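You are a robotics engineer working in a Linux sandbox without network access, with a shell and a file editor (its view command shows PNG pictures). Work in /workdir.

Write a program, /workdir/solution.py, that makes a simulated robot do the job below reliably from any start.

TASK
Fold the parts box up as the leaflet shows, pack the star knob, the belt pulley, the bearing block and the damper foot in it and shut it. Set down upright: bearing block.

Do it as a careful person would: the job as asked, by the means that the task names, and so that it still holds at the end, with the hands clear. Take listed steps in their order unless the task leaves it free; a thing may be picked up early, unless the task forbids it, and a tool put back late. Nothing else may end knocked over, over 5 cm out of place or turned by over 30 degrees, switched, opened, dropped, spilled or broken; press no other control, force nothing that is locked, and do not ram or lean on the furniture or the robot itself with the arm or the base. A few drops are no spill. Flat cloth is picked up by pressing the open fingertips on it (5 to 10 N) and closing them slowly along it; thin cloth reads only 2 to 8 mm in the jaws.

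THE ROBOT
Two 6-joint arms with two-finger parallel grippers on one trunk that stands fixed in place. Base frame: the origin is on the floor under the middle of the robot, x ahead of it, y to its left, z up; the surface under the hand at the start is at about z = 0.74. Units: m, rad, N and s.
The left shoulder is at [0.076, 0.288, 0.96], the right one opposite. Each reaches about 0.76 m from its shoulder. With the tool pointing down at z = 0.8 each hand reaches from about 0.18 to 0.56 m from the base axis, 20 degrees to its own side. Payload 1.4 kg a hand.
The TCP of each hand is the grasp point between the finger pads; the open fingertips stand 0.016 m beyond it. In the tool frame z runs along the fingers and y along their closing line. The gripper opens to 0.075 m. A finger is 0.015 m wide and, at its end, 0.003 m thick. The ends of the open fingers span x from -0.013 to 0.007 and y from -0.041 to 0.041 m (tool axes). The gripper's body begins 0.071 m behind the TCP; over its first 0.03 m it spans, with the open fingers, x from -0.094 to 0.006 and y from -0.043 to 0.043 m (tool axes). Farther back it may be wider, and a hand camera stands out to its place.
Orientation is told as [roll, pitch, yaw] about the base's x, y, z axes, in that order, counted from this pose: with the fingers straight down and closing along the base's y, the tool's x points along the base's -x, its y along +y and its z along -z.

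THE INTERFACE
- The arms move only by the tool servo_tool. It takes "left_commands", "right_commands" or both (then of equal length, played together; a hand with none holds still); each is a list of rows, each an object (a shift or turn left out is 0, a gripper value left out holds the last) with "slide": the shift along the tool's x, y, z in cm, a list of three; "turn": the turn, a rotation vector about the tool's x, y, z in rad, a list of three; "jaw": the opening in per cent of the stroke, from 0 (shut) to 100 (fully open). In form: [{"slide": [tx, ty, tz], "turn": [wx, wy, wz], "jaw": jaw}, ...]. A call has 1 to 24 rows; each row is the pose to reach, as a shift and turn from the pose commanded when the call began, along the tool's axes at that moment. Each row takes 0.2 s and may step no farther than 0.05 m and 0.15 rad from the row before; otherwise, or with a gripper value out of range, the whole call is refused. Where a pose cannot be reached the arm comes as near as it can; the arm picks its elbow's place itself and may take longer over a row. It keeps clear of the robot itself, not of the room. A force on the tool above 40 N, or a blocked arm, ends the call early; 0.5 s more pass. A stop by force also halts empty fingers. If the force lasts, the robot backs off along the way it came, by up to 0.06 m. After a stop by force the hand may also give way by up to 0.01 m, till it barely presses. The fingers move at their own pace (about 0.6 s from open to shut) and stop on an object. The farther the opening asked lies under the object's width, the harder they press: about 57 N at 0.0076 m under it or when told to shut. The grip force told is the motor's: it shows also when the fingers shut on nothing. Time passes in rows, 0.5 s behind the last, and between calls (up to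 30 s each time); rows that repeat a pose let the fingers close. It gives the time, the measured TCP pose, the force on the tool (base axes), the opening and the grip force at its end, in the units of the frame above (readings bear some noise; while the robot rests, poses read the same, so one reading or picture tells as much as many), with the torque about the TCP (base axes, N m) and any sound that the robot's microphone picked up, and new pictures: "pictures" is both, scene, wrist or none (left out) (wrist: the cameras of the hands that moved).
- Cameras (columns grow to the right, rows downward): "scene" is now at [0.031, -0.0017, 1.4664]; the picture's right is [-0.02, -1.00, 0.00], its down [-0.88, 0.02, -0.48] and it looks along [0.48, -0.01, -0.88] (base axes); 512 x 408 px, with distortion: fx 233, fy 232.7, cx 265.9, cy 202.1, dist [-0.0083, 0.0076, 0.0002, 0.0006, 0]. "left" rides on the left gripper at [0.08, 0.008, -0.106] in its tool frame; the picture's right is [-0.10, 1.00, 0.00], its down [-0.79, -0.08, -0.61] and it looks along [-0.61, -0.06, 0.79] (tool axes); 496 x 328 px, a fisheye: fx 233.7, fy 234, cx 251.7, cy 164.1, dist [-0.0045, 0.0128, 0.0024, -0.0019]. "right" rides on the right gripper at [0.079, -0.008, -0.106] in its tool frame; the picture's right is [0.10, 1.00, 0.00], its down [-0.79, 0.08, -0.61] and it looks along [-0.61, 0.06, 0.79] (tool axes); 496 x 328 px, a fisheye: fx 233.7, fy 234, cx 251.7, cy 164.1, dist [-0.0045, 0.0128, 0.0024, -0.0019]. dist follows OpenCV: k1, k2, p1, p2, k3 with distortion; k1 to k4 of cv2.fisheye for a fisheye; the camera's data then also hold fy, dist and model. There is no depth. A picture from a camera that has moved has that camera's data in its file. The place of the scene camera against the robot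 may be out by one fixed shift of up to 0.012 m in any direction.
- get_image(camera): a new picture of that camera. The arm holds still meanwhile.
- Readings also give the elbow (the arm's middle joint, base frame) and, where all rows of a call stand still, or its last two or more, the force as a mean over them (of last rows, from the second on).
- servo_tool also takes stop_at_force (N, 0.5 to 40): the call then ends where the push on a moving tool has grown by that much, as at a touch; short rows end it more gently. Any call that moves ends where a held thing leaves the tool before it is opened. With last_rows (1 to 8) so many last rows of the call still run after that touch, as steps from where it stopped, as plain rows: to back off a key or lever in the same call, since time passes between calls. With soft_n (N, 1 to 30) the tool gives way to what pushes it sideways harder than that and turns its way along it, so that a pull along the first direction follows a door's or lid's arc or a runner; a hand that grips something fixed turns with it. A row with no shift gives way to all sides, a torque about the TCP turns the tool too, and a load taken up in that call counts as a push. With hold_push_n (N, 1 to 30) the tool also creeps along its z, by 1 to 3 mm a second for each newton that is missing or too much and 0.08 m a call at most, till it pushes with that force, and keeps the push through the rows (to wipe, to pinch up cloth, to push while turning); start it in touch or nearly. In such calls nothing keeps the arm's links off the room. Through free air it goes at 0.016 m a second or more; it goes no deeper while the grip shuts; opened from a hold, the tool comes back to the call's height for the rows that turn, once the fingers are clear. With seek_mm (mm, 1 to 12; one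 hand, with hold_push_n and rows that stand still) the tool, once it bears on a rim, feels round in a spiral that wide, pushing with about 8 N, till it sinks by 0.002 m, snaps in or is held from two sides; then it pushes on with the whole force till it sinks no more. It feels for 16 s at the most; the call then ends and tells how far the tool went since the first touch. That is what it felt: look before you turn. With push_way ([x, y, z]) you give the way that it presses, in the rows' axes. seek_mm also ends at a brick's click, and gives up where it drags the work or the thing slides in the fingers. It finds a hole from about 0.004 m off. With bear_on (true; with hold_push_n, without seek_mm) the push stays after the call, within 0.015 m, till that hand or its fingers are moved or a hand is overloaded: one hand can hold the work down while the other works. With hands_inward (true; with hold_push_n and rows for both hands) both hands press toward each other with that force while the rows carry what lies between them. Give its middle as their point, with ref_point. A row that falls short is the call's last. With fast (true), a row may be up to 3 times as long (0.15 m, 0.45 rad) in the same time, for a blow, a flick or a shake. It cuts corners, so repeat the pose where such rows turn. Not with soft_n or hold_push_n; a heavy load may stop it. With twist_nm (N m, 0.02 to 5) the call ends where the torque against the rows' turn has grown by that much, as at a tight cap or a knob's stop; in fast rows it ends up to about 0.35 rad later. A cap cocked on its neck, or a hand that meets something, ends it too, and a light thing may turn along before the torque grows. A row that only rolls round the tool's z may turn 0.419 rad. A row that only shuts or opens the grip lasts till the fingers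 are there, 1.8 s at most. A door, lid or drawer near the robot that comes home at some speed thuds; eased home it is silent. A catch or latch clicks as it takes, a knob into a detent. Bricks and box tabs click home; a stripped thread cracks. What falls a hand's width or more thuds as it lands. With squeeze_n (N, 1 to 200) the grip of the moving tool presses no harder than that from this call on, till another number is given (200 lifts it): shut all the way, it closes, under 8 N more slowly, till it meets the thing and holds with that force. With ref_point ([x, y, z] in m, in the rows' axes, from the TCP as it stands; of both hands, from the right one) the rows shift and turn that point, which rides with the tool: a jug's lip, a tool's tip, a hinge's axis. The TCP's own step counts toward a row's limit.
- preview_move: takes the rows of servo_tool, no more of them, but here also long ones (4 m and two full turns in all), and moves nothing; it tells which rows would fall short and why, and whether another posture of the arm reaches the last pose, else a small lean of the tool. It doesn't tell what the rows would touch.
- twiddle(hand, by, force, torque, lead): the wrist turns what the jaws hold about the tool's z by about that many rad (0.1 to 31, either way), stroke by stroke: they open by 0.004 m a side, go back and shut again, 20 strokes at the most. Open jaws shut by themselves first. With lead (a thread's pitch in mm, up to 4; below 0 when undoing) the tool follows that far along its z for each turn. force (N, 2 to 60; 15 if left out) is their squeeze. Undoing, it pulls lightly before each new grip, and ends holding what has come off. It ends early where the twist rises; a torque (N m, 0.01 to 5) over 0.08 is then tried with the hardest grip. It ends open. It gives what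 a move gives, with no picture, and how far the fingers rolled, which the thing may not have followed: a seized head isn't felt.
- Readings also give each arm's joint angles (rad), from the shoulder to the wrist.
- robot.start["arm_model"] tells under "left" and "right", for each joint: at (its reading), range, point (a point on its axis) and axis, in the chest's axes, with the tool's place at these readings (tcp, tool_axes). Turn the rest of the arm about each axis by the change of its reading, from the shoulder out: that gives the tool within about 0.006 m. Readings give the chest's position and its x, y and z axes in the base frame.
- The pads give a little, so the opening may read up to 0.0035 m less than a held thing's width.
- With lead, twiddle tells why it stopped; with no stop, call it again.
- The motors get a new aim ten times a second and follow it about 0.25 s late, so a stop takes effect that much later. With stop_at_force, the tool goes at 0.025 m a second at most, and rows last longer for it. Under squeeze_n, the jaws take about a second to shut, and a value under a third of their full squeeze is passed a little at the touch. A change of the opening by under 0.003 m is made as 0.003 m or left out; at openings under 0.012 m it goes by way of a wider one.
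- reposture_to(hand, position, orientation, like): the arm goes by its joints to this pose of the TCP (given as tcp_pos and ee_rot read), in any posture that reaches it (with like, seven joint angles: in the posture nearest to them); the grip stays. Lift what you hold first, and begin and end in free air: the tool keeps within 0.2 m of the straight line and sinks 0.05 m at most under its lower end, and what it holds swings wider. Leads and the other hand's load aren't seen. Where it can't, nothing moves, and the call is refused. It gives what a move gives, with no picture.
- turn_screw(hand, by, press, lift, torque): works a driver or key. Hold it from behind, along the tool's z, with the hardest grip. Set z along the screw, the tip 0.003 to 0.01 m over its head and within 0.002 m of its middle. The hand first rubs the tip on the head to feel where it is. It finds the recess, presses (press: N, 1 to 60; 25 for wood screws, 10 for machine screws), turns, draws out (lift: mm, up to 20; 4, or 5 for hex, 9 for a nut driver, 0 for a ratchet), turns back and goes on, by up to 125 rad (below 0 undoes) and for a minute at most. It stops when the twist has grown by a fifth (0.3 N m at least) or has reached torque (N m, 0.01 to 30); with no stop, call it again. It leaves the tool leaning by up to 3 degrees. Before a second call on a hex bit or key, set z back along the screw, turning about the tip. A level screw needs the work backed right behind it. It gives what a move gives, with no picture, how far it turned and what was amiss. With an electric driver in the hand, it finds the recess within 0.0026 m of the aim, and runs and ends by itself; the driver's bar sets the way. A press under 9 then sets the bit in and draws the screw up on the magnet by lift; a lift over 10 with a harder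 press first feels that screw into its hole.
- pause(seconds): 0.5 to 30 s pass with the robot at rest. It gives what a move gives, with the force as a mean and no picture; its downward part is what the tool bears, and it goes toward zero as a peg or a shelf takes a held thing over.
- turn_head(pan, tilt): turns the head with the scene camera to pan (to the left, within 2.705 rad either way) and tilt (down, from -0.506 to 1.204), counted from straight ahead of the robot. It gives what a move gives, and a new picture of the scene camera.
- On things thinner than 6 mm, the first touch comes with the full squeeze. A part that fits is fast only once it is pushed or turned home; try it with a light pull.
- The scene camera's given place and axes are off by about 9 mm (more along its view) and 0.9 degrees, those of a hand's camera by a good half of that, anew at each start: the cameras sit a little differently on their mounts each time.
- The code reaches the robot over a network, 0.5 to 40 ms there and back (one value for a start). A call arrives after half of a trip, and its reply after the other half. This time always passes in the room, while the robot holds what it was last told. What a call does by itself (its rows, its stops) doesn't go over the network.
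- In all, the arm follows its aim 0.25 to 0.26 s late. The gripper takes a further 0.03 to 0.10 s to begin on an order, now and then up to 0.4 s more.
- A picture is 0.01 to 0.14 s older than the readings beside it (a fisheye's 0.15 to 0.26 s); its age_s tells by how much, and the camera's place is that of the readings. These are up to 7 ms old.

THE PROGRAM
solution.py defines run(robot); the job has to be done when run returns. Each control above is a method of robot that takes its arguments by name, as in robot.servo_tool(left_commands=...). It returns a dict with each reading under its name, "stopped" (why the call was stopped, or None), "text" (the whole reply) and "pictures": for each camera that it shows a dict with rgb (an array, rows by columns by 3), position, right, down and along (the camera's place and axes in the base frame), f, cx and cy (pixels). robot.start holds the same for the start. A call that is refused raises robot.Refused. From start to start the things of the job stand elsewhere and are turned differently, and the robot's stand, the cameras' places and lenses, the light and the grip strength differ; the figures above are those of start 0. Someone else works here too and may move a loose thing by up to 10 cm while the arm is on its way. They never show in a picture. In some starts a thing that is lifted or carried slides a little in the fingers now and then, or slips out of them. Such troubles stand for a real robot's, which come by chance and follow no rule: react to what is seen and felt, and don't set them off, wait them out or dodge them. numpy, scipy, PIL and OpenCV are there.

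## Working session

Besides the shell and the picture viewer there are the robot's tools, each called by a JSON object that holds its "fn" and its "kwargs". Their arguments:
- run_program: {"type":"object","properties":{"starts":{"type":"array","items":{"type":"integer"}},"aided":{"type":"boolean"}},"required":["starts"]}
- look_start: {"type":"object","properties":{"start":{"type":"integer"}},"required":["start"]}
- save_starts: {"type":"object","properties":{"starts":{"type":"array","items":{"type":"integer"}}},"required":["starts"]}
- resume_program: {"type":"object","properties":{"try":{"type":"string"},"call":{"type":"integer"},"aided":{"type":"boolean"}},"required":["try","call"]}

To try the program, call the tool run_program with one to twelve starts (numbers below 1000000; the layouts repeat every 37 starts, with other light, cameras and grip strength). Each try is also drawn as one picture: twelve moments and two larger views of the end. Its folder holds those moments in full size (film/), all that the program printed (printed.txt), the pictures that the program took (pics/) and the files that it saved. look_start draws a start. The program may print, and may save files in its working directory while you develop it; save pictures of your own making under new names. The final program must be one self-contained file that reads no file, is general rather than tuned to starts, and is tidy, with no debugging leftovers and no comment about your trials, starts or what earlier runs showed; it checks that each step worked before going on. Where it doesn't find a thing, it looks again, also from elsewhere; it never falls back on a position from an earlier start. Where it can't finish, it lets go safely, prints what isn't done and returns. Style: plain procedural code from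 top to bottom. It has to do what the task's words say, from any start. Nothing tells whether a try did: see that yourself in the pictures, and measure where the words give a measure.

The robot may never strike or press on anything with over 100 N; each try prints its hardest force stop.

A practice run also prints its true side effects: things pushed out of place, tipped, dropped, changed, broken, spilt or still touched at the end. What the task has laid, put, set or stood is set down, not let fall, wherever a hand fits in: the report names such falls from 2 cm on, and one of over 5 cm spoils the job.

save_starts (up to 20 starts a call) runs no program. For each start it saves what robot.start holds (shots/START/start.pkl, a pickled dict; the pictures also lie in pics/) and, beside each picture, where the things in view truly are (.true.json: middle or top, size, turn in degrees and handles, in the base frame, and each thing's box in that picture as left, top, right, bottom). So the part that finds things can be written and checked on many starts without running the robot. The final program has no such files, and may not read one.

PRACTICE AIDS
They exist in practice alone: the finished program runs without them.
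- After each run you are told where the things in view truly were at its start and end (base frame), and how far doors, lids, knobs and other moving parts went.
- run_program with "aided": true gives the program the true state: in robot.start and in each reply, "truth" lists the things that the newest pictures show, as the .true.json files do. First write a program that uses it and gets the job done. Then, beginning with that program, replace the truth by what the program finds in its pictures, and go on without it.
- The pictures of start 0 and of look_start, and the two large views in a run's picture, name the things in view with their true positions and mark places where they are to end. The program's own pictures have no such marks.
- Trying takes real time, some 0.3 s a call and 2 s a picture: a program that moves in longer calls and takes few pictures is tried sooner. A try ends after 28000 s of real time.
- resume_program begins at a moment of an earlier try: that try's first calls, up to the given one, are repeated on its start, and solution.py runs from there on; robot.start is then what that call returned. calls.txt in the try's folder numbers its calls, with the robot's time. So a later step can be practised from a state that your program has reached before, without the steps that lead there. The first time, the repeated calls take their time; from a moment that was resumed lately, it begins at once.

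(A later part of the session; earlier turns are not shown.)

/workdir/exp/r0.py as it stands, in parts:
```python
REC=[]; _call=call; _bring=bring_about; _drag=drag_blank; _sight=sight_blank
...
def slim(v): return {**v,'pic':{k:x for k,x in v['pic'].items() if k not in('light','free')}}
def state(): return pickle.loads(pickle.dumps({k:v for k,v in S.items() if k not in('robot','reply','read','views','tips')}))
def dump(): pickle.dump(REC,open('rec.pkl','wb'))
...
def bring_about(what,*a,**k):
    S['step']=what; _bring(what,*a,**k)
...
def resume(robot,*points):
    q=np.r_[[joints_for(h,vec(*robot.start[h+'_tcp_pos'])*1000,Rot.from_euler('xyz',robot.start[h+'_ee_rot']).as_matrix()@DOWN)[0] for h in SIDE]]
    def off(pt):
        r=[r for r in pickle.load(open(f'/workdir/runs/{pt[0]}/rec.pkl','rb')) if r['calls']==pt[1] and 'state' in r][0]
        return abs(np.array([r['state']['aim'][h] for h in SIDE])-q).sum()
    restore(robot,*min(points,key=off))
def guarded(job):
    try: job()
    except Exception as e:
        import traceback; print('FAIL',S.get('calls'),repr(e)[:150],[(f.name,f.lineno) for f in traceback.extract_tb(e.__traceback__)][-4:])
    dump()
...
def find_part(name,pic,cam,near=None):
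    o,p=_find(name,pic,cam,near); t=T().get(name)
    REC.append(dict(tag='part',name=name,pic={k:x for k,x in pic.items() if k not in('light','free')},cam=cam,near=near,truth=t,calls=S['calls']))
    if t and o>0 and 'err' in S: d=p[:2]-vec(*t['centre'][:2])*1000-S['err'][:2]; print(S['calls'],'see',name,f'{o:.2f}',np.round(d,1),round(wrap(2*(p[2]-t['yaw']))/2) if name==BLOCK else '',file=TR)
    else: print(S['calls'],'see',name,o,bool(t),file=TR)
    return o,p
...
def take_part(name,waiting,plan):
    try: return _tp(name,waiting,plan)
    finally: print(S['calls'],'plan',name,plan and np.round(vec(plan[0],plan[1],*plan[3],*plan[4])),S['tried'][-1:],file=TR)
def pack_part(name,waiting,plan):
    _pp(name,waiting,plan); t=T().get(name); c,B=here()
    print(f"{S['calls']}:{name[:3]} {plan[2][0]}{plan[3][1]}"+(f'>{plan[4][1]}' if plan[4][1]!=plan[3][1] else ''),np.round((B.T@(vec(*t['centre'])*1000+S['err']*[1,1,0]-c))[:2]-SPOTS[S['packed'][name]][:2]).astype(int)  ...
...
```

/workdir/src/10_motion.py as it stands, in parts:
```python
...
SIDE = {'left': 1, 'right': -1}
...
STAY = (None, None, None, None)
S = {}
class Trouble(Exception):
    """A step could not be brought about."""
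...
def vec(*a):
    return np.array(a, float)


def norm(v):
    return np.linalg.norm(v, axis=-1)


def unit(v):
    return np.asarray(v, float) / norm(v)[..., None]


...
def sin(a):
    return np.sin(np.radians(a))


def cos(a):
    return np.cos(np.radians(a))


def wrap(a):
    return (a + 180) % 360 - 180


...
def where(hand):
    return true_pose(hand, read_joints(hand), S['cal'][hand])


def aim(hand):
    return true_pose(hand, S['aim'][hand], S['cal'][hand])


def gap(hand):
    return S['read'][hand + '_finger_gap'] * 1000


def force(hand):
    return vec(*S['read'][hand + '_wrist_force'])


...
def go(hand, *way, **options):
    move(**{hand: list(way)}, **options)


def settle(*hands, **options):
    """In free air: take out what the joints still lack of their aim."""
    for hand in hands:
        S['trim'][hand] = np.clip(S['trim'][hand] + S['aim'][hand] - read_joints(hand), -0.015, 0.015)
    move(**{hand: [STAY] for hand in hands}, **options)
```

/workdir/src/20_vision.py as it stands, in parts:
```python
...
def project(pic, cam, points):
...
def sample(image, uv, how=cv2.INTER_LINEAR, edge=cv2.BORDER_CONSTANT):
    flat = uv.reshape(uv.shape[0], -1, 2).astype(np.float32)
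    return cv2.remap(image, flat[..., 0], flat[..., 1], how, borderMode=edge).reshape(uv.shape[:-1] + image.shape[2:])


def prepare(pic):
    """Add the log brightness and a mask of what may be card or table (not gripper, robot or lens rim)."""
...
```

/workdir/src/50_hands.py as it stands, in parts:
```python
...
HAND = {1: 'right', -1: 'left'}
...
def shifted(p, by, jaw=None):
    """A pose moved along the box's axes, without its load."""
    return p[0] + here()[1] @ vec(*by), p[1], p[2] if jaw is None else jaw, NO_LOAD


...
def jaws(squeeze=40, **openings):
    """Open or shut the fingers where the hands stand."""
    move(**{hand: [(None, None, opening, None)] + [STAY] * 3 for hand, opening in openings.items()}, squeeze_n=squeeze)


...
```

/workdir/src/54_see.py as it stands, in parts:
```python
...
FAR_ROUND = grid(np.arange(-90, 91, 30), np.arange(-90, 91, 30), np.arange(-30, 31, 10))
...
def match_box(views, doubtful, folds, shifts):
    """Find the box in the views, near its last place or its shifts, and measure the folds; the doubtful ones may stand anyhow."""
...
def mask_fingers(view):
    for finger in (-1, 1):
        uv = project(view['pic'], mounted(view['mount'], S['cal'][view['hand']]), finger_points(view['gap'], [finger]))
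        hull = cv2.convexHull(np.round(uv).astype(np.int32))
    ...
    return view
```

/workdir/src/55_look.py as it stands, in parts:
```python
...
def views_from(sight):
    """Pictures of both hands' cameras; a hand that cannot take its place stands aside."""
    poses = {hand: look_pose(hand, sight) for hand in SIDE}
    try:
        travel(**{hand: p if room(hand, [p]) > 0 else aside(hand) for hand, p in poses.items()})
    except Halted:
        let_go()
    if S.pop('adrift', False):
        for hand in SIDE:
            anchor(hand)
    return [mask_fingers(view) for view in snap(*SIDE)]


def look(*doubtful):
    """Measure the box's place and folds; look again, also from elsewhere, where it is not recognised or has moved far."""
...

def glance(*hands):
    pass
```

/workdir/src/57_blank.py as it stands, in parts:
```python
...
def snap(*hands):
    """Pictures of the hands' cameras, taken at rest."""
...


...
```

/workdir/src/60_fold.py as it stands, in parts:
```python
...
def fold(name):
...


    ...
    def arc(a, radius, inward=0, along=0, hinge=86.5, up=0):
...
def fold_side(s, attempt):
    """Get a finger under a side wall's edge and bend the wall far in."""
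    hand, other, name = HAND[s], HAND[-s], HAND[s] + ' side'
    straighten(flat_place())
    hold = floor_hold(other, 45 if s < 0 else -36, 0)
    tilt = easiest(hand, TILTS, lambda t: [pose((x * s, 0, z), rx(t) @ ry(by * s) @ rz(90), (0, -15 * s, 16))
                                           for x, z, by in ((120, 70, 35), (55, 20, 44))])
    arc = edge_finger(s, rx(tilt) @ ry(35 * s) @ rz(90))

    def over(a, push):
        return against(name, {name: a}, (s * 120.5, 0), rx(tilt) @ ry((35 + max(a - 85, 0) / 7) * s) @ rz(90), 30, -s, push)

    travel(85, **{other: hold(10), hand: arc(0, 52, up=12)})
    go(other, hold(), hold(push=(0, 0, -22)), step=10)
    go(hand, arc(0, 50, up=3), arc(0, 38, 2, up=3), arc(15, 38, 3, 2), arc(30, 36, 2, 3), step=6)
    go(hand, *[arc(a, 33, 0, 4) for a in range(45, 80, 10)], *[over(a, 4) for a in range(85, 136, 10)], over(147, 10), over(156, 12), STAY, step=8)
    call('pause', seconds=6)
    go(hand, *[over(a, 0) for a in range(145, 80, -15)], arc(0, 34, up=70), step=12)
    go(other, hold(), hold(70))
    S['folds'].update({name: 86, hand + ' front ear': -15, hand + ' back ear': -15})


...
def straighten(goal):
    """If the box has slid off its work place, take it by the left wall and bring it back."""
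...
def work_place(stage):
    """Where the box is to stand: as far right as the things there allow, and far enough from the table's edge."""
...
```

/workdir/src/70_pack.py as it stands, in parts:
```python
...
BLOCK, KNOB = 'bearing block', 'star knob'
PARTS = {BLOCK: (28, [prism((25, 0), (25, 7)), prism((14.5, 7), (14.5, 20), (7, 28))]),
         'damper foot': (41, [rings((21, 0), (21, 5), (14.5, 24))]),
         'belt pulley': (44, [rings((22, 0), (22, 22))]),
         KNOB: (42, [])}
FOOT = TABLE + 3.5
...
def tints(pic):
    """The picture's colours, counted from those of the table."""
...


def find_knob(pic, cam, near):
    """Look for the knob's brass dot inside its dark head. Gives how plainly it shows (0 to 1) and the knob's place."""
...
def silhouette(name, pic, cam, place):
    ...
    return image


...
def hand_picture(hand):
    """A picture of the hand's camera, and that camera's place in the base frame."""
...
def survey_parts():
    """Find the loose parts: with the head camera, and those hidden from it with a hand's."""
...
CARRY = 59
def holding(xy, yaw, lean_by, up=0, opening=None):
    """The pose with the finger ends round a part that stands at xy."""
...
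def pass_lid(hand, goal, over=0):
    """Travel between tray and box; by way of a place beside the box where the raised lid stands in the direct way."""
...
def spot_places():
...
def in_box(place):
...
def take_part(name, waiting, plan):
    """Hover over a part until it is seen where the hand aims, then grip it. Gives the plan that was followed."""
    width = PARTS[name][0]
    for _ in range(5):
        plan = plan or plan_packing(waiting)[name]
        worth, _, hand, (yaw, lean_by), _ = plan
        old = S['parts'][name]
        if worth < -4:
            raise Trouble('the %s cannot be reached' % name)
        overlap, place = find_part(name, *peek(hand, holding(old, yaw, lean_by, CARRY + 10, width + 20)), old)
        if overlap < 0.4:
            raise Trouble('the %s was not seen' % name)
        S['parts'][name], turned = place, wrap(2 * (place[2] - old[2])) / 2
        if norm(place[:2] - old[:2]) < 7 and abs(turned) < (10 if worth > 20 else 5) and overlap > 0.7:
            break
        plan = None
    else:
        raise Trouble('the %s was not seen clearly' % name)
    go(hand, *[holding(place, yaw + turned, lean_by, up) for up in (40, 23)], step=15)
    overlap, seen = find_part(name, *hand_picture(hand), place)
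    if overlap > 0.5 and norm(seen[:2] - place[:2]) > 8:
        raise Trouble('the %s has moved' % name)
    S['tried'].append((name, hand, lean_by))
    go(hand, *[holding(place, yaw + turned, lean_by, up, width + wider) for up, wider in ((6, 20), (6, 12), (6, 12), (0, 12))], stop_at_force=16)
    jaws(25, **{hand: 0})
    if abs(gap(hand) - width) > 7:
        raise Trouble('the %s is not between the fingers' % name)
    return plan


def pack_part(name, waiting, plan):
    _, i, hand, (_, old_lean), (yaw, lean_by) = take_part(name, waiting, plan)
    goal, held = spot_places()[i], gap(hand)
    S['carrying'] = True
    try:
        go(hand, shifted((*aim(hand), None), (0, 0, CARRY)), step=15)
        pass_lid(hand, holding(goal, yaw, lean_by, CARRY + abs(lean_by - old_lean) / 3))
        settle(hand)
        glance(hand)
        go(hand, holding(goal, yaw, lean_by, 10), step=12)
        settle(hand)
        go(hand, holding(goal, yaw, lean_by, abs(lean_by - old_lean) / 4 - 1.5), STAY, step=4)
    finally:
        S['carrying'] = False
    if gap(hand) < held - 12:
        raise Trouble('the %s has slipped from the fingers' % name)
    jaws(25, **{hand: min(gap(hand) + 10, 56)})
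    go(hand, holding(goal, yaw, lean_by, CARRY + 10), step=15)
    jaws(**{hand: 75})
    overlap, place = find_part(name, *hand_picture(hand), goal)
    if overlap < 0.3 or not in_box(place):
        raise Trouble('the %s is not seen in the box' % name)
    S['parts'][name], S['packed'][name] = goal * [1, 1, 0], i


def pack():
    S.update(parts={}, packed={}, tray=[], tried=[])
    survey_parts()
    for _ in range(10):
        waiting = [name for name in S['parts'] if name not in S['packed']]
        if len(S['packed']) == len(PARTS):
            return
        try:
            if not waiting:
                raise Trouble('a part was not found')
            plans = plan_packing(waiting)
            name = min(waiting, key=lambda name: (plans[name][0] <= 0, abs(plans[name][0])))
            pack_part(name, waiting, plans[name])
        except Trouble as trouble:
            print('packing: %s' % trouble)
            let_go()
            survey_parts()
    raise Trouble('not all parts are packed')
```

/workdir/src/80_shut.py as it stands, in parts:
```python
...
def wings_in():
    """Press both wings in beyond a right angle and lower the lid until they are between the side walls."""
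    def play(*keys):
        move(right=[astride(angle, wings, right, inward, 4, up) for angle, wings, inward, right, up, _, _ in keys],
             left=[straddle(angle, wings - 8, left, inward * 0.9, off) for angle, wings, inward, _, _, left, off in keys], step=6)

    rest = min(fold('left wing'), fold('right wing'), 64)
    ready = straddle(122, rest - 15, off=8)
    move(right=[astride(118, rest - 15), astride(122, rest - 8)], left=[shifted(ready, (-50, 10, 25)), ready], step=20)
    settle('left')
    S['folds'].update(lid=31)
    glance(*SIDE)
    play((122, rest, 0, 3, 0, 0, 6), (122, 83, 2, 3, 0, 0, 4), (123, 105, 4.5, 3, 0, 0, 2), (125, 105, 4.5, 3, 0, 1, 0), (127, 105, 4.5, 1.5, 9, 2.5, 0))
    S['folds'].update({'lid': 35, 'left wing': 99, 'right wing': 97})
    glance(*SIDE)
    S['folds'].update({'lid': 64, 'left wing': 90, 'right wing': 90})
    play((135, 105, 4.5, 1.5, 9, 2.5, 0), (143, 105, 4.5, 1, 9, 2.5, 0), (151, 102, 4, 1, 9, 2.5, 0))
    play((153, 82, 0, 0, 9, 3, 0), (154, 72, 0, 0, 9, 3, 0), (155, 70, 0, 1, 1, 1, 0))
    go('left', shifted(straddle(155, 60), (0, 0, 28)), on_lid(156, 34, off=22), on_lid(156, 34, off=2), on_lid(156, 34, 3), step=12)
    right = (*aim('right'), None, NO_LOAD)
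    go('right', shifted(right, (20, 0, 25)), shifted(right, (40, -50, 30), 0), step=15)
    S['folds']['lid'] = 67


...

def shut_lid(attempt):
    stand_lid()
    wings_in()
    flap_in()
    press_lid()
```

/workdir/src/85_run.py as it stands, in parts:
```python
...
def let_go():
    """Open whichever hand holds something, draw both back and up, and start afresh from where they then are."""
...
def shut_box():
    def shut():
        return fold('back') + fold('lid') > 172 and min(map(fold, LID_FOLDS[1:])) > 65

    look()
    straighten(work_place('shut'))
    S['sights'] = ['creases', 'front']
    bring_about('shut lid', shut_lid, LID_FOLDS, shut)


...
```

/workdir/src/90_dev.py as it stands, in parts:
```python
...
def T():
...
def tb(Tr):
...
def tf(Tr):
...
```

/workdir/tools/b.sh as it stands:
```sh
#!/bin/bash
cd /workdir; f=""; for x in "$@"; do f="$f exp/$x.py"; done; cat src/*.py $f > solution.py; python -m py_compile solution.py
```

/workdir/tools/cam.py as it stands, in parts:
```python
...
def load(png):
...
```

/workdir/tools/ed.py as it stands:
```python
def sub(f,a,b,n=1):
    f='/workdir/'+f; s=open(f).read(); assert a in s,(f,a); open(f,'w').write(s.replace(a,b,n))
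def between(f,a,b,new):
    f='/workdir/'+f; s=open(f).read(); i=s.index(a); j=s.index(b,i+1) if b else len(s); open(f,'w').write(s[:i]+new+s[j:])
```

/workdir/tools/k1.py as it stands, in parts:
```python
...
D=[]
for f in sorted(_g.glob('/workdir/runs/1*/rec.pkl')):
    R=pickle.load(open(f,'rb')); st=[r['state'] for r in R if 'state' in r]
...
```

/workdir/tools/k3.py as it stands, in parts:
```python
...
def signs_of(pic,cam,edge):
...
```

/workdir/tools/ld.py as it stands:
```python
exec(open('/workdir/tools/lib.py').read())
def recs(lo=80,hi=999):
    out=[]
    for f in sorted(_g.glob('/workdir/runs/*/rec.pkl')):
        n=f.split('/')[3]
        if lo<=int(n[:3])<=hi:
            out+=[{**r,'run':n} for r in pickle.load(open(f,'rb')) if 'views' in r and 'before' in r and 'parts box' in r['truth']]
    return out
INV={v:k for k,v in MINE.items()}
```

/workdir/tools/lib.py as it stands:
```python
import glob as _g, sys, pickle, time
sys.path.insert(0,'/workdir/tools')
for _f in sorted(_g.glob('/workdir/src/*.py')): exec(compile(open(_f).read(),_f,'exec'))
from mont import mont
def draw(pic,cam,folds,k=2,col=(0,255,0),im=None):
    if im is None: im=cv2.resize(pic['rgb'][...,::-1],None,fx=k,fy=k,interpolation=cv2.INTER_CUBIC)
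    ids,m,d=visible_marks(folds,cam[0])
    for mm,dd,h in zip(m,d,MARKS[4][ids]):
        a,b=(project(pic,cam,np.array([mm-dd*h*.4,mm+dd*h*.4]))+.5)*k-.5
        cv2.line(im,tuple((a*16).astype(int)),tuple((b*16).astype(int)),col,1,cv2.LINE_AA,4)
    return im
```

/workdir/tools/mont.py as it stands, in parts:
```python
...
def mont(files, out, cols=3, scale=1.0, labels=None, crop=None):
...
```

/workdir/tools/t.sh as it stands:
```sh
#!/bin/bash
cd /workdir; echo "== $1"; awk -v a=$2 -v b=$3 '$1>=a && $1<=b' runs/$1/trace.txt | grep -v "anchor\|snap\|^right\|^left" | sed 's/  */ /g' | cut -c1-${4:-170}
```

```bash
cd /workdir; python - <<'E'
exec(open('/workdir/tools/ed.py').read())
between('src/70_pack.py','def find_knob(','def silhouette(','''def find_knob(pic, cam, near):
    """Look for the knob's brass dot inside its even, grey head. Gives how plainly it shows (0 to 1) and the knob's place."""
    X, Y = np.meshgrid(np.arange(S['edge'] - 30, 720, 1.5), np.arange(-400, 450, 1.5))
    uv = project(pic, cam, np.stack([X, Y, 0 * X + FOOT + 24], -1))
    red, yellow, light = [cv2.GaussianBlur(sample(c, uv), (0, 0), 1) for c in tints(pic)]

    def around(layer, radius):
        return np.array([np.roll(layer, (round(radius * cos(a) / 1.5), round(radius * sin(a) / 1.5)), (0, 1)) for a in range(0, 360, 30)])

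    head, tint, shine = around(light, 11.5), around(yellow, 11.5), light + 0.6 * yellow
    dot = shine - around(shine, 10).max(0)
    unlike = abs(around(light, 29) - head.mean(0)) + 2 * abs(around(yellow, 29) - tint.mean(0))
    signs = [dot / 0.5, 2 - np.ptp(head, axis=0) / 0.4, (0.07 - tint.max(0)) / 0.1, (around(red, 11.5).min(0) + 0.4) / 0.12,
             np.sort(unlike, 0)[3] / 0.3, (1.3 - abs(head.mean(0) + 1.3)) / 0.25]
    plain = np.min(signs, 0) * (uv[..., 1] < 0.72 * len(pic['rgb'])) * (1 if near is None else np.hypot(X - near[0], Y - near[1]) < 130)
    best = plain.argmax()
    weights = np.maximum(shine - shine.flat[best] + dot.flat[best] / 2, 0) * (np.hypot(X - X.flat[best], Y - Y.flat[best]) < 8) + 1e-12
    return min(plain.flat[best], 1), vec(np.average(X, weights=weights), np.average(Y, weights=weights), 0)


''')
E
cat > tools/k4.py <<'E'
exec(open('/workdir/tools/ld.py').read())
D=pickle.load(open('/workdir/v/knobs.pkl','rb')); rows=[]; ims=[]; lab=[]
for d in D:
    S['edge']=d['edge']; o,p=find_knob(d['pic'],d['cam'],d['near']); e=norm(p[:2]-d['true']) if d['true'] is not None else -1
    rows.append((o,e,d['pic']['rgb'].shape[0]))
    if o<0.75 or e>(15 if rows[-1][2]==408 else 8) or e<0:
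        print(d['run'],d['calls'],rows[-1][2],'%.2f %.0f'%(o,e),d['tilt'])
        if d['run']!='119_start89': ims.append(cv2.resize(d['pic']['rgb'][...,::-1],(496,328))); lab.append(d['run']+' '+str(d['calls']))
r=np.array(rows); print([np.percentile(r[(r[:,2]==k)&(r[:,0]>.55),1],[50,90,100]) for k in (328,408)])
mont(ims[:9],'/workdir/v/a.png',3,0.9,lab[:9])
E
python tools/k4.py
```

```text
108_start76 284 328 0.21 41 0
108_start78 269 328 0.40 6 0
108_start84 285 328 1.00 9 0
108_start88 310 328 1.00 11 0
109_start80 264 328 1.00 8 0
109_start80 267 328 1.00 9 0
109_start80 270 328 1.00 9 0
112_start91 292 328 1.00 8 0
118_start100 333 328 1.00 8 0
118_start104 239 328 0.97 12 0
118_start104 242 328 0.77 11 0
118_start104 245 328 0.85 19 0
119_start89 271 328 0.03 203 0
119_start89 327 328 0.17 6 0
119_start89 352 328 0.22 6 0
119_start89 372 328 0.07 436 0
119_start89 405 328 0.01 208 0
119_start89 422 328 0.14 402 0
[array([ 3. ,  7.3, 18.5]), array([ 6. , 10.9, 12.9])]
```

View /workdir/v/a.png

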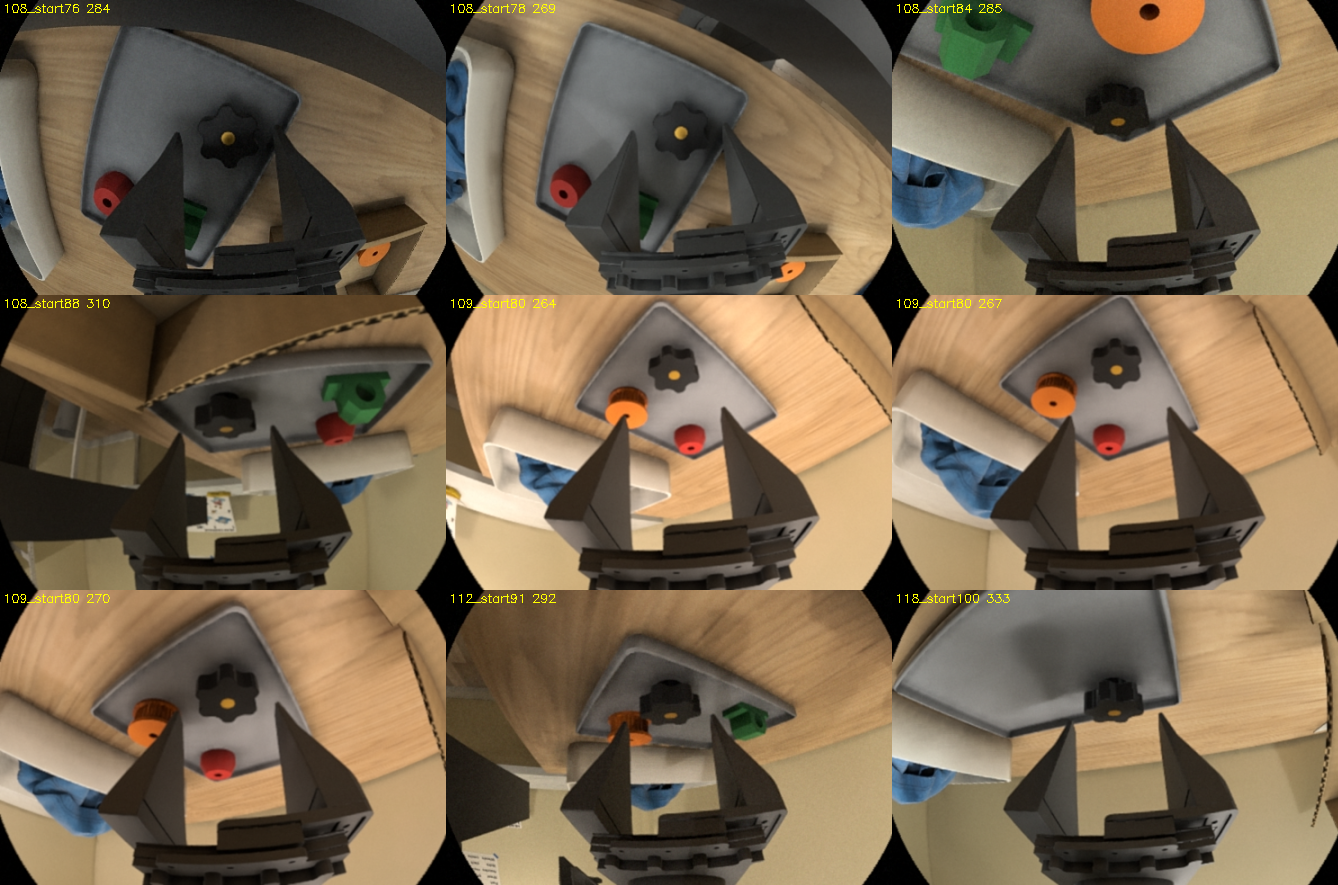

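```bash
cd /workdir; cat > tools/k5.py <<'E'
exec(open('/workdir/tools/k3.py').read().split('rows=[]')[0])
np.set_printoptions(precision=2)
for d in D:
    if (d['run'],d['calls']) in (('108_start76',284),('108_start78',269),('118_start104',245),('118_start104',242)):
        X,Y,F=signs_of(d['pic'],d['cam'],d['edge']); uv=project(d['pic'],d['cam'],np.stack([X,Y,0*X+FOOT+24],-1))
        print(d['run'],d['edge'],d['true'],d['near'],d['cam'][0],project(d['pic'],d['cam'],vec(*d['true'],FOOT+24)))
        m=np.hypot(X-d['true'][0],Y-d['true'][1])<25; i=np.where(m,F['dot'],-9).argmax(); print(X.flat[i],Y.flat[i],uv.reshape(-1,2)[i],{k:round(float(v.flat[i]),2) for k,v in F.items()})
E
python tools/k5.py; grep -h "see star" runs/108_start76/trace.txt runs/108_start78/trace.txt runs/118_start104/trace.txt; tools/t.sh 118_start104 236 250
```

```text
108_start76 200.36708481479172 [228.8  -79.91] [223.86 -79.27   0.  ] [186.35 -82.74 909.4 ] [250.86 159.3 ]
222.86708481479172 -80.5 [251.58 150.2 ] {'dot': 2.37, 'even': -1.45, 'grey': 2.42, 'notblue': 1.68, 'apart': 1.93, 'dark': 6.12}
108_start78 179.0945841805147 [227.39 -99.04] [ 230.62 -103.1     0.  ] [ 195.   -120.72  921.87] [268.05 147.76]
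230.0945841805147 -104.5 [259.1  147.94] {'dot': 2.57, 'even': -0.3, 'grey': 2.94, 'notblue': 1.67, 'apart': 1.63, 'dark': 4.52}
118_start104 201.64573993054256 [504.65 -47.98] [515.78 -52.67   0.  ] [390.41 -13.42 863.97] [251.63  70.36]
515.1457399305425 -53.5 [249.13  81.1 ] {'dot': 2.3, 'even': 0.42, 'grey': 1.03, 'notblue': 2.71, 'apart': 3.08, 'dark': 5.54}
118_start104 201.64573993054256 [504.65 -47.98] [514.92 -52.93   0.  ] [390.75 -14.25 817.81] [257.21 135.12]
522.6457399305425 -53.5 [257.72 146.84] {'dot': 2.0, 'even': 1.07, 'grey': 0.44, 'notblue': 3.03, 'apart': 2.7, 'dark': 5.25}
252 see star knob 0.73 [1.1 6.2] 
278 see star knob 1.00 [-4.9  1.1] 
281 see star knob 1.00 [-4.9  0.6] 
284 see star knob 0.86 [-4.7 -0.2] 
297 see star knob 1.00 [-2.1 -0.5] 
243 see star knob 1.00 [-1.4 -3.4] 
266 see star knob 1.00 [ 3.2 -4.1] 
269 see star knob 1.00 [ 1.6 -4.8] 
282 see star knob 0.59 [ 0.4 -3.6] 
236 see star knob 0.93 [-4.4 -3.6] 
239 see star knob 1.00 [11.1 -4.7] 
242 see star knob 1.00 [10.3 -4.9] 
245 see star knob 1.00 [17.6 -5.4] 
258 see star knob 1.00 [ 3.2 -2.8] 
== 118_start104
236 survey_parts:14 box d-2,-2,0 
236 see bearing block 0.58 [-2.9 -1.7] 17
236 see damper foot 0.85 [-1. -1.5] 
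236 see belt pulley 0.71 [-2.3 -3.5] 
236 see star knob 0.93 [-4.4 -3.6] 
237 travel<peek:4 L[301,63,81] e1,-2,-2 F5,3,-1 g62 box d-2,-2,0 
238 settle<hand_picture:2 L[301,63,81] e1,0,-0 F-2,-1,-2 g62 box d-2,-2,0 
239 see star knob 1.00 [11.1 -4.7] 
240 travel<peek:4 L[307,79,81] e1,0,4 F1,0,2 g62 box d-2,-2,0 
241 settle<hand_picture:2 L[307,79,81] e0,-1,-1 F-3,-2,2 g62 box d-2,-2,0 
242 see star knob 1.00 [10.3 -4.9] 
243 take_part:18 L[307,78,35] e0,-2,-2 F0,0,2 g62 box d-2,-2,0 
244 settle<hand_picture:2 L[307,78,35] e0,1,-1 F0,0,0 g62 box d-2,-2,0 
245 see star knob 1.00 [17.6 -5.4] 
246 take_part:23 L[307,78,12] e0,1,-0 F0,0,2 g54 box d-2,-2,0 
247 jaws<take_part:24 L[307,78,12] e2,2,-0 F-4,-2,2 g43 box d-2,-2,0 
247 plan star knob [ 31. 0. 330. 28. 60. 28.] [('star knob', 'left', 36)]
248 pack_part:5 L[307,78,71] e0,0,-1 F1,0,-2 g43 box d-2,-2,0 
249 travel<pack_part:6 L[42,29,71] e2,0,1 F0,1,0 g43 box d-2,-2,0 
250 settle<pack_part:7 L[42,29,71] e0,1,0 F1,1,-1 g43 box d-2,-2,0 
```

```bash
cd /workdir; cat > tools/k6.py <<'E'
exec(open('/workdir/tools/ld.py').read())
np.set_printoptions(precision=1)
D=pickle.load(open('/workdir/v/knobs.pkl','rb'))
d=[d for d in D if (d['run'],d['calls'])==('108_start76',284)][0]
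pts=np.array([(223.5+11.5*cos(a),-79.5+11.5*sin(a),FOOT+24) for a in range(0,360,30)]); uv=project(d['pic'],d['cam'],pts); print(d['pic']['rgb'][uv[:,1].astype(int),uv[:,0].astype(int)].mean(1))
rows=[]
for f in sorted(_g.glob('/workdir/runs/1*/rec.pkl')):
    if int(f.split('/')[3][:3])<108: continue
    R=pickle.load(open(f,'rb')); st=[r['state'] for r in R if 'state' in r]
    if not st or 'err' not in st[-1]: continue
    S.update(st[-1]); P=[r for r in R if r['tag']=='part' and r['near'] is not None and r['truth']]
    for a,b in zip(P,P[1:]):
        if a['name']==b['name'] and b['calls']-a['calls']==3 and 40<a['cam'][0][2]-b['cam'][0][2]<52:
            (oa,pa),(ob,pb)=[find_part(r['name'],r['pic'],r['cam'],r['near']) for r in (a,b)]
            if min(oa,ob)<.5: print('low',f[14:25],a['name'],round(oa,2),round(ob,2)); continue
            z=FOOT+(24 if a['name']==KNOB else 12)
            sa,sb=[(p[:2]-r['cam'][0][:2])/(r['cam'][0][2]-z) for p,r in ((pa,a),(pb,b))]
            dz=(pb-pa)[:2]@(sb-sa)/((sb-sa)@(sb-sa)); t=vec(*a['truth']['centre'][:2])*1000+S['err'][:2]; u=unit(sa)
            rows.append((norm(sb-sa),dz,(pa[:2]-t)@u,(pa[:2]-sa*dz-t)@u,np.cross(u,(pb-pa)[:2]),list(PARTS).index(a['name'])))
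r=np.array(rows); r=r[np.argsort(r[:,0])]; print(len(r))
for lo,hi in ((0,.2),(.2,.35),(.35,.6),(.6,3)):
    m=(r[:,0]>lo)&(r[:,0]<=hi); print(lo,hi,m.sum(),'mean',r[m].mean(0),'sd',r[m].std(0))
print(r[r[:,0]>.5])
E
python tools/k6.py 2>&1 | grep -v Depre
```

```text
  rows.append((norm(sb-sa),dz,(pa[:2]-t)@u,(pa[:2]-sa*dz-t)@u,np.cross(u,(pb-pa)[:2]),list(PARTS).index(a['name'])))
[ 7.3  9.3  8.7 13.3 21.  23.7 29.7 31.3 34.  29.7 27.3 12. ]
low 108_start76 star knob 1 0.21
low 108_start78 star knob 1 0.4
98
0 0.2 23 mean [ 0.1  1.1 -2.3 -2.3  0.2  2. ] sd [ 0.1 10.8  2.8  3.9  0.6  0.8]
0.2 0.35 25 mean [ 0.3  1.6  1.2  0.4 -0.2  1.6] sd [0.  3.5 4.2 4.  0.7 1.2]
0.35 0.6 27 mean [ 0.5  3.8  2.6 -1.7  1.8  0.9] sd [ 0.  17.7  4.6 21.6  7.2  1. ]
0.6 3 23 mean [0.9 4.1 5.4 0.2 6.  1.4] sd [ 0.2 11.1  4.7 14.  18.6  1.1]
[[  0.5  -1.7  -4.1  -2.7  -0.4   1. ]
 [  0.5   0.5   3.4   2.9  -1.4   0. ]
 [  0.5   4.7   6.9   2.4   0.6   2. ]
 [  0.5   0.7  -1.4  -2.1   0.6   1. ]
 [  0.5  -1.3  -1.7  -0.4   1.    0. ]
 [  0.5  -0.7  -2.8  -2.1   0.2   0. ]
 [  0.6   5.9   8.6   3.   -0.5   0. ]
 [  0.6   1.9   8.    6.2   0.3   2. ]
 [  0.6  -0.3  -3.5  -3.1  -0.7   1. ]
 [  0.7   2.4   7.5   4.8  -0.2   1. ]
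 [  0.7   2.9   6.2   3.4  -0.6   3. ]
 [  0.7  -1.2   7.6   8.9   0.1   1. ]
 [  0.7   2.8  10.4   7.4   1.3   2. ]
 [  0.7  -3.6   1.6   5.9  -0.2   0. ]
 [  0.8  -4.8   8.7  14.8   2.5   0. ]
 [  0.8  -2.6  -3.7  -0.9  -0.1   0. ]
 [  0.8  -2.1   7.    9.8   2.3   1. ]
 [  0.8   3.5   5.2   0.9   1.2   2. ]
 [  0.8  -2.3  -4.1  -1.5   1.5   0. ]
 [  0.8   5.4   8.7   2.4  -0.3   1. ]
 [  0.8   2.5   5.6   2.4  -2.7   2. ]
 [  0.8  -0.6   5.5   6.2  -1.4   1. ]
 [  0.8   4.6  13.8   8.2   0.2   1. ]
 [  0.9  -3.    8.1  11.9   1.8   0. ]
 [  1.    1.9   6.1   3.6  -0.2   3. ]
 [  1.    3.5   4.5  -0.5   2.    3. ]
 [  1.1  -2.   -2.7   0.1  -1.6   3. ]
 [  1.3  39.1   8.  -43.2  66.2   1. ]
 [  1.3   3.7   5.4   0.3  -0.2   3. ]
 [  1.3  38.5   6.2 -42.3  66.4   1. ]
 [  1.4   5.3  11.3   4.1   1.7   3. ]]
```

```bash
cd /workdir; python - <<'E'
exec(open('/workdir/tools/ed.py').read())
sub('src/70_pack.py','2 - np.ptp(head, axis=0) / 0.4','2 - np.ptp(np.maximum(head, -1.4), axis=0) / 0.4')
sub('src/70_pack.py','norm(seen[:2] - place[:2]) > 8:','norm(seen[:2] - place[:2]) > 11:')
sub('src/60_fold.py',"""    go(hand, *[arc(a, 33, 0, 4) for a in range(45, 80, 10)], *[over(a, 4) for a in range(85, 136, 10)], over(147, 10), over(156, 12), STAY, step=8)
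""","""    go(hand, *[arc(a, 34, 0, 4.5) for a in range(45, 80, 10)], *[over(a, 5.5) for a in range(85, 136, 10)], over(147, 10), over(156, 11.5), STAY, step=8)
    if norm(where(hand)[0] - aim(hand)[0]) < 9:
        go(hand, over(156, 11.5 - np.clip(norm(force(hand)) - 19, 0, 4)))
""")
E
python tools/k4.py | grep -v " 1.00 "; cat > tools/g1.py <<'E'
exec(open('/workdir/tools/ld.py').read())
out=[]
for f in sorted(_g.glob('/workdir/runs/%s*/rec.pkl'%sys.argv[1])):
    R=pickle.load(open(f,'rb'))
    for r in R:
        if r['tag']=='glance':
            S.clear(); S.update(r['before']); views=[mask_fingers({**v,'pic':prepare(v['pic'])}) for v in r['views']]
            t=time.time(); fit=match_box(views,(),S['folds'],[0]); tr=tf(r['truth'])
            e=fit['place']-tb(r['truth'])-S['err'] if 'parts box' in r['truth'] else vec(99,99,99); e[2]=wrap(e[2]); d=fit['place']-S['places'][-1]
            print(f[14:25],r['calls'],len(views),'share %.2f worth %.0f'%(fit['share'],fit['worth']),'d',d,'err',e,' '.join(f"{INV[k]}{tr.get(k,0):.0f}({fit['folds'][k]:.0f})" for k in ('lid','left wing','right wing','flap')) if len(views)>1 else '','%.0fs'%(time.time()-t))
E
python tools/g1.py 119
```

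```text
108_start78 269 328 0.71 5 0
118_start104 245 328 0.85 19 0
119_start89 271 328 0.04 180 0
119_start89 327 328 0.17 6 0
119_start89 352 328 0.22 6 0
119_start89 372 328 0.07 436 0
119_start89 405 328 0.01 208 0
119_start89 422 328 0.14 402 0
[array([ 3.1,  7.3, 18.5]), array([ 6. , 10.9, 12.9])]
119_start87 255 1 share 0.57 worth 21 d [-1.3  1.6  0.1] err [-0.7  1.2  0.2]  0s
119_start87 275 1 share 0.67 worth 29 d [-1.2  1.1 -0.2] err [-0.6  0.6 -0.1]  0s
119_start87 295 1 share 0.58 worth 21 d [-0.8 -1.3  0.2] err [-0.1 -1.7  0.2]  0s
119_start87 315 1 share 0.53 worth 20 d [-1.8  2.1 -0.3] err [-1.2  1.6 -0.2]  0s
119_start87 353 2 share 0.38 worth 11 d [1.8 1.7 1.4] err [0.2 1.3 0.2] LID30(31) LW63(57) RW63(59) FL71(69) 0s
119_start87 355 2 share 0.36 worth 11 d [1.7 2.6 1.3] err [0.2 2.2 0.1] LID35(34) LW99(99) RW95(97) FL64(63) 0s
119_start87 362 2 share 0.00 worth 0 d [8.6 2.3 1.1] err [ 8.   0.9 -0.1] LID64(67) LW88(92) RW0(90) FL64(67) 0s
119_start89 250 1 share 0.58 worth 24 d [-0.2  1.2 -0.8] err [ 1.8  0.5 -1.1]  0s
119_start89 297 1 share 0.40 worth 15 d [-0.5  0.1  0.4] err [ 1.4 -0.7  0.1]  0s
119_start93 247 1 share 0.69 worth 31 d [ 1.3  1.7 -0.6] err [ 2.4  1.8 -0.2]  0s
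119_start93 270 1 share 0.48 worth 23 d [-0.   1.   0.1] err [1.  1.1 0.5]  0s
119_start93 290 1 share 0.47 worth 19 d [-0.1 -1.2  0.6] err [ 0.9 -1.1  1. ]  0s
119_start93 313 1 share 0.62 worth 26 d [-1.7  1.6 -0.1] err [-0.6  1.7  0.4]  0s
119_start93 351 2 share 0.23 worth 9 d [-0.7  1.2  1.8] err [-2.4 -0.1  0.8] LID28(30) LW62(54) RW64(61) FL75(68) 0s
119_start93 353 2 share 0.32 worth 11 d [0.2 0.4 2. ] err [-0.5  1.1  0.4] LID34(35) LW104(99) RW99(97) FL65(63) 0s
119_start93 360 2 share -0.04 worth -1 d [-3.7  0.8  1.4] err [-3.4  0.5 -0.1] LID64(65) LW88(91) RW0(90) FL65(63) 0s
119_start94 255 1 share 0.53 worth 24 d [-1.8  0.7 -0.3] err [ 0.3  1.5 -0.4]  0s
119_start94 275 1 share 0.58 worth 25 d [-0.6 -0.6 -0.1] err [ 1.5  0.2 -0.2]  0s
119_start94 299 1 share 0.44 worth 16 d [-2.2 -0.9 -0.4] err [-0.1 -0.1 -0.4]  0s
119_start94 323 1 share 0.67 worth 25 d [-0.5 -1.2 -0.4] err [ 1.6 -0.4 -0.4]  0s
119_start94 361 2 share 0.27 worth 9 d [-1.5  3.4  2.8] err [-2.4 -0.   1. ] LID28(29) LW64(55) RW65(65) FL77(70) 0s
119_start94 363 2 share 0.35 worth 9 d [ 2.6 -0.6  3.2] err [0.7 2.  0.3] LID35(31) LW100(99) RW103(98) FL65(64) 0s
119_start94 370 2 share 0.05 worth 2 d [8.3 2.8 2.7] err [ 7.4  3.5 -0.8] LID65(70) LW87(91) RW0(90) FL65(70) 0s
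119_start97 254 1 share 0.39 worth 19 d [ 0.9 -1.  -0.1] err [ 0.7 -2.6 -0.4]  0s
119_start97 277 1 share 0.64 worth 28 d [ 0.6 -0.  -0.3] err [ 0.5 -1.7 -0.6]  0s
119_start97 301 1 share 0.62 worth 22 d [ 0.2 -2.5  0.2] err [ 0.1 -4.2 -0.2]  0s
119_start97 324 1 share 0.58 worth 25 d [ 1.4  1.3 -0.7] err [ 1.2 -0.3 -1. ]  0s
119_start97 362 2 share 0.27 worth 5 d [-0.2  3.4  1.4] err [-4.1  0.2  0.1] LID31(34) LW64(58) RW64(60) FL73(71) 0s
119_start97 364 2 share 0.26 worth 6 d [-1.6  2.   0.7] err [-6.4  0.8 -0.6] LID35(35) LW103(99) RW99(97) FL66(70) 0s
119_start97 371 2 share -0.18 worth -6 d [-0.6 -0.6  0.6] err [-4.4 -1.8 -0.7] LID62(68) LW88(90) RW0(90) FL65(68) 0s
```

```bash
cd /workdir; cat > tools/g2.py <<'E'
exec(open('/workdir/tools/ld.py').read())
np.set_printoptions(precision=2)
for f in sorted(_g.glob('/workdir/runs/%s*/rec.pkl'%sys.argv[1])):
    R=pickle.load(open(f,'rb')); k=0
    for r in R:
        if r['tag']=='glance' and r['before']['folds']['lid']<60:
            k+=1
            if len(r['views'])==1 and k>1: continue
            views=None; res=[]
            for off in ((0,0,0),(10,5,2),(20,0,0),(30,10,0),(49,-10,3),(15,33,-10)):
                S.clear(); S.update(r['before']); views=views or [mask_fingers({**v,'pic':prepare(v['pic'])}) for v in r['views']]
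                true=S['places'][-1].copy(); S['places']=S['places']+[true+off]
                fit=match_box(views,(),S['folds'],[0]); s='%.2f/%.0f/%.0f'%(fit['share'],norm((fit['place']-true)[:2]),norm((fit['place']-true-off)[:2]))
                if off[0] in(49,15):
                    t=time.time(); fit=match_box(views,(),S['folds'],FAR_ROUND); s+='>%.2f/%.0f'%(fit['share'],norm((fit['place']-true)[:2]))
                res.append(s)
            print(f[14:25],r['calls'],len(views),*res,'%.0fs'%(time.time()-t))
E
python tools/g2.py 119
```

```text
119_start87 255 1 0.57/2/2 0.58/2/12 0.57/2/21 0.11/12/19 0.20/24/31>0.58/2 0.05/36/26>0.58/2 5s
119_start87 353 2 0.38/2/2 0.38/3/9 0.10/2/18 -0.27/43/15 -0.27/42/15>0.38/3 -0.34/22/14>-0.08/94 7s
119_start87 355 2 0.36/3/3 0.37/3/9 -0.10/24/5 -0.26/43/15 -0.20/40/16>0.36/3 -0.39/40/19>-0.00/91 7s
119_start89 250 1 0.58/1/1 0.59/1/11 0.58/1/20 0.12/10/22 -0.26/42/8>0.59/1 0.42/4/32>0.59/1 4s
119_start93 247 1 0.69/2/2 0.70/1/10 0.67/3/18 0.58/4/27 0.62/3/48>0.68/2 0.67/1/36>0.69/1 4s
119_start93 351 2 0.23/1/1 0.24/2/11 0.37/3/17 -0.20/21/12 -0.25/52/14>0.23/2 -0.17/25/17>0.20/2 7s
119_start93 353 2 0.32/0/0 0.32/0/11 0.35/1/19 -0.16/17/16 -0.24/74/28>0.32/0 -0.34/46/14>-0.27/102 7s
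119_start94 255 1 0.53/2/2 0.52/2/13 0.53/2/22 0.18/23/9 -0.19/53/14>0.55/2 0.54/2/36>0.54/2 4s
119_start94 361 2 0.27/4/4 0.28/4/11 0.29/5/20 -0.35/31/14 -0.40/46/13>0.27/4 -0.38/29/19>0.31/5 7s
119_start94 363 2 0.35/3/3 0.35/3/9 0.34/3/17 -0.24/45/17 -0.24/62/13>0.18/1 -0.29/48/15>0.35/3 6s
119_start97 254 1 0.39/1/1 0.39/2/11 -0.15/30/11 -0.14/30/5 -0.24/37/21>0.39/1 0.09/6/31>0.41/1 4s
119_start97 362 2 0.27/3/3 0.27/4/10 0.32/3/19 -0.27/27/8 -0.30/56/17>0.27/4 -0.19/19/18>0.09/69 6s
119_start97 364 2 0.26/3/3 0.26/3/12 0.22/4/17 -0.13/15/17 -0.27/40/17>0.26/3 -0.04/27/17>0.28/2 7s
```

```bash
cd /workdir; python - <<'E'
exec(open('/workdir/tools/ed.py').read())
between('src/55_look.py','def glance(',None,'''def glance(hands, enough, *searches):
    """Look for the box from where the hands are. Gives its place, or None."""
    views = [mask_fingers(view) for view in snap(*hands)]
    for shifts in searches:
        fit = match_box(views, (), S['folds'], shifts)
        if fit['share'] > enough:
            return fit['place']
''')
between('src/70_pack.py','def pack_part(','def pack(','''def pack_part(name, waiting, plan):
    """Carry a part over its spot, see whether the box is still there, and set the part down."""
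    _, i, hand, (_, old_lean), (yaw, lean_by) = take_part(name, waiting, plan)
    held, tipped = gap(hand), abs(lean_by - old_lean)
    S['carrying'] = True
    try:
        go(hand, shifted((*aim(hand), None), (0, 0, CARRY)), step=15)
        for _ in range(3):
            goal = spot_places()[i]
            pass_lid(hand, holding(goal, yaw, lean_by, CARRY + tipped / 3))
            settle(hand)
            place = glance([hand], 0.3, [0], FAR_ROUND)
            if place is None or norm((place - S['places'][-1]) * [1, 1, 1.5]) < 6:
                break
            S['places'].append(place)
        go(hand, holding(goal, yaw, lean_by, 10), step=12, stop_at_force=18)
        settle(hand)
        go(hand, holding(goal, yaw, lean_by, tipped / 4 - 1.5), STAY, step=4)
    finally:
        S['carrying'] = False
    if gap(hand) < held - 12:
        raise Trouble('the %s has slipped from the fingers' % name)
    jaws(25, **{hand: min(gap(hand) + 10, 56)})
    go(hand, holding(goal, yaw, lean_by, CARRY + 10), step=15)
    jaws(**{hand: 75})
    overlap, place = find_part(name, *hand_picture(hand), goal)
    if overlap < 0.3 or not in_box(place):
        raise Trouble('the %s is not seen in the box' % name)
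    S['parts'][name], S['packed'][name] = goal * [1, 1, 0], i


''')
sub('src/70_pack.py',"""            let_go()
            survey_parts()""","""            let_go()
            look()
            survey_parts()""")
sub('src/80_shut.py',"""    S['folds'].update(lid=31)
    glance(*SIDE)
""","")
sub('src/80_shut.py',"""    glance(*SIDE)
    S['folds'].update({'lid': 64""","""    if glance(SIDE, 0.03, [0]) is None:
        raise Trouble('the lid is not between the hands')
    S['folds'].update({'lid': 64""")
sub('src/80_shut.py',"""    glance(*SIDE)
""","")
sub('src/80_shut.py',"""def shut_lid(attempt):
""","""def shut_lid(attempt):
    straighten(work_place('shut'))
    S['sights'] = ['creases', 'front']
""")
sub('src/85_run.py',"""    straighten(work_place('shut'))
    S['sights'] = ['creases', 'front']
""","")
between('exp/r0.py','def glance(',None,'''_glance=glance; _mb=match_box
def match_box(views,*a):
    fit=_mb(views,*a); S['lastfit']=(fit['share'],fit['place']); S['lastviews']=views; return fit
def glance(hands,*a):
    st={k:v for k,v in state().items() if k!='lastviews'}; p=_glance(hands,*a)
    print(S['calls'],'glance %.2f'%S['lastfit'][0],np.round(S['lastfit'][1]-S['places'][-1],1),file=TR)
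    if p is None or S['lastfit'][0]<a[0]+.1: print('%d:glance%.2f'%(S['calls'],S['lastfit'][0]),end='; ')
    REC.append(dict(tag='glance',views=[slim(v) for v in S.pop('lastviews')],truth=T(),before=st,calls=S['calls'])); return p
''')
sub('exp/r0.py',"not in('robot','reply','read','views','tips')","not in('robot','reply','read','views','tips','lastviews')")
E
cat > exp/s7.py <<'E'
def run(robot):
    def job():
        resume(robot,('119_start95',103),('118_start123',83),('118_start100',90),('119_start97',83)); S['sights']=['sides']
        for s in (-1, 1):
            name, ear = HAND[s] + ' side', HAND[s] + ' front ear'
            bring_about(name, lambda attempt: fold_side(s, attempt), [name, ear], lambda: fold(name) > 75, lambda: fold(name) > 70)
            S['folds'][HAND[s] + ' back ear'] = fold(ear)
    guarded(job)
E
tools/b.sh r0 s7; head -c 300 runs/118_start123/printed.txt; echo;  head -c 300 runs/118_start100/printed.txt
```

```text
drag [-1  1 -1]; err [-2.8 -4.  -1. ] edge 254 taken -120
61:; 72:RS13; 83:LS12; 92:LS91 LBE-33(-15) LFE-33; 101:RS84 RBE-8(-15) RFE-8; 112:RS74 RFE89; 123:LS83 LFE85; 138:RS84 LS89 FW21; 159:RS89 FW89 IW88 WT91; 175:LBE87; 190:RBE85; 237:LFE90 BW39 LW60 RW61 FL67; 261:bea r36 [-1 -1] ; 283:bel r12 
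drag [5 2 0]; miss r 7; err [ 0.8 -2.4  0. ] edge 265 taken 99
59:; 70:RS14; 81:RS18 LS11; 90:LS86 LBE-13 LFE-13; 99:RS83; 110:RS76 RFE86; 121:LS77 LFE80; 136:RS83 LS86 FW18; 157:RS89 LFE90 FW89 IW89 WT90; 172:LBE87; 187:RBE87; 234:LS92 BW40 LW59 RW62 FL69; 266:dam l20 [ 1 -3] ; packing: the bearing
```

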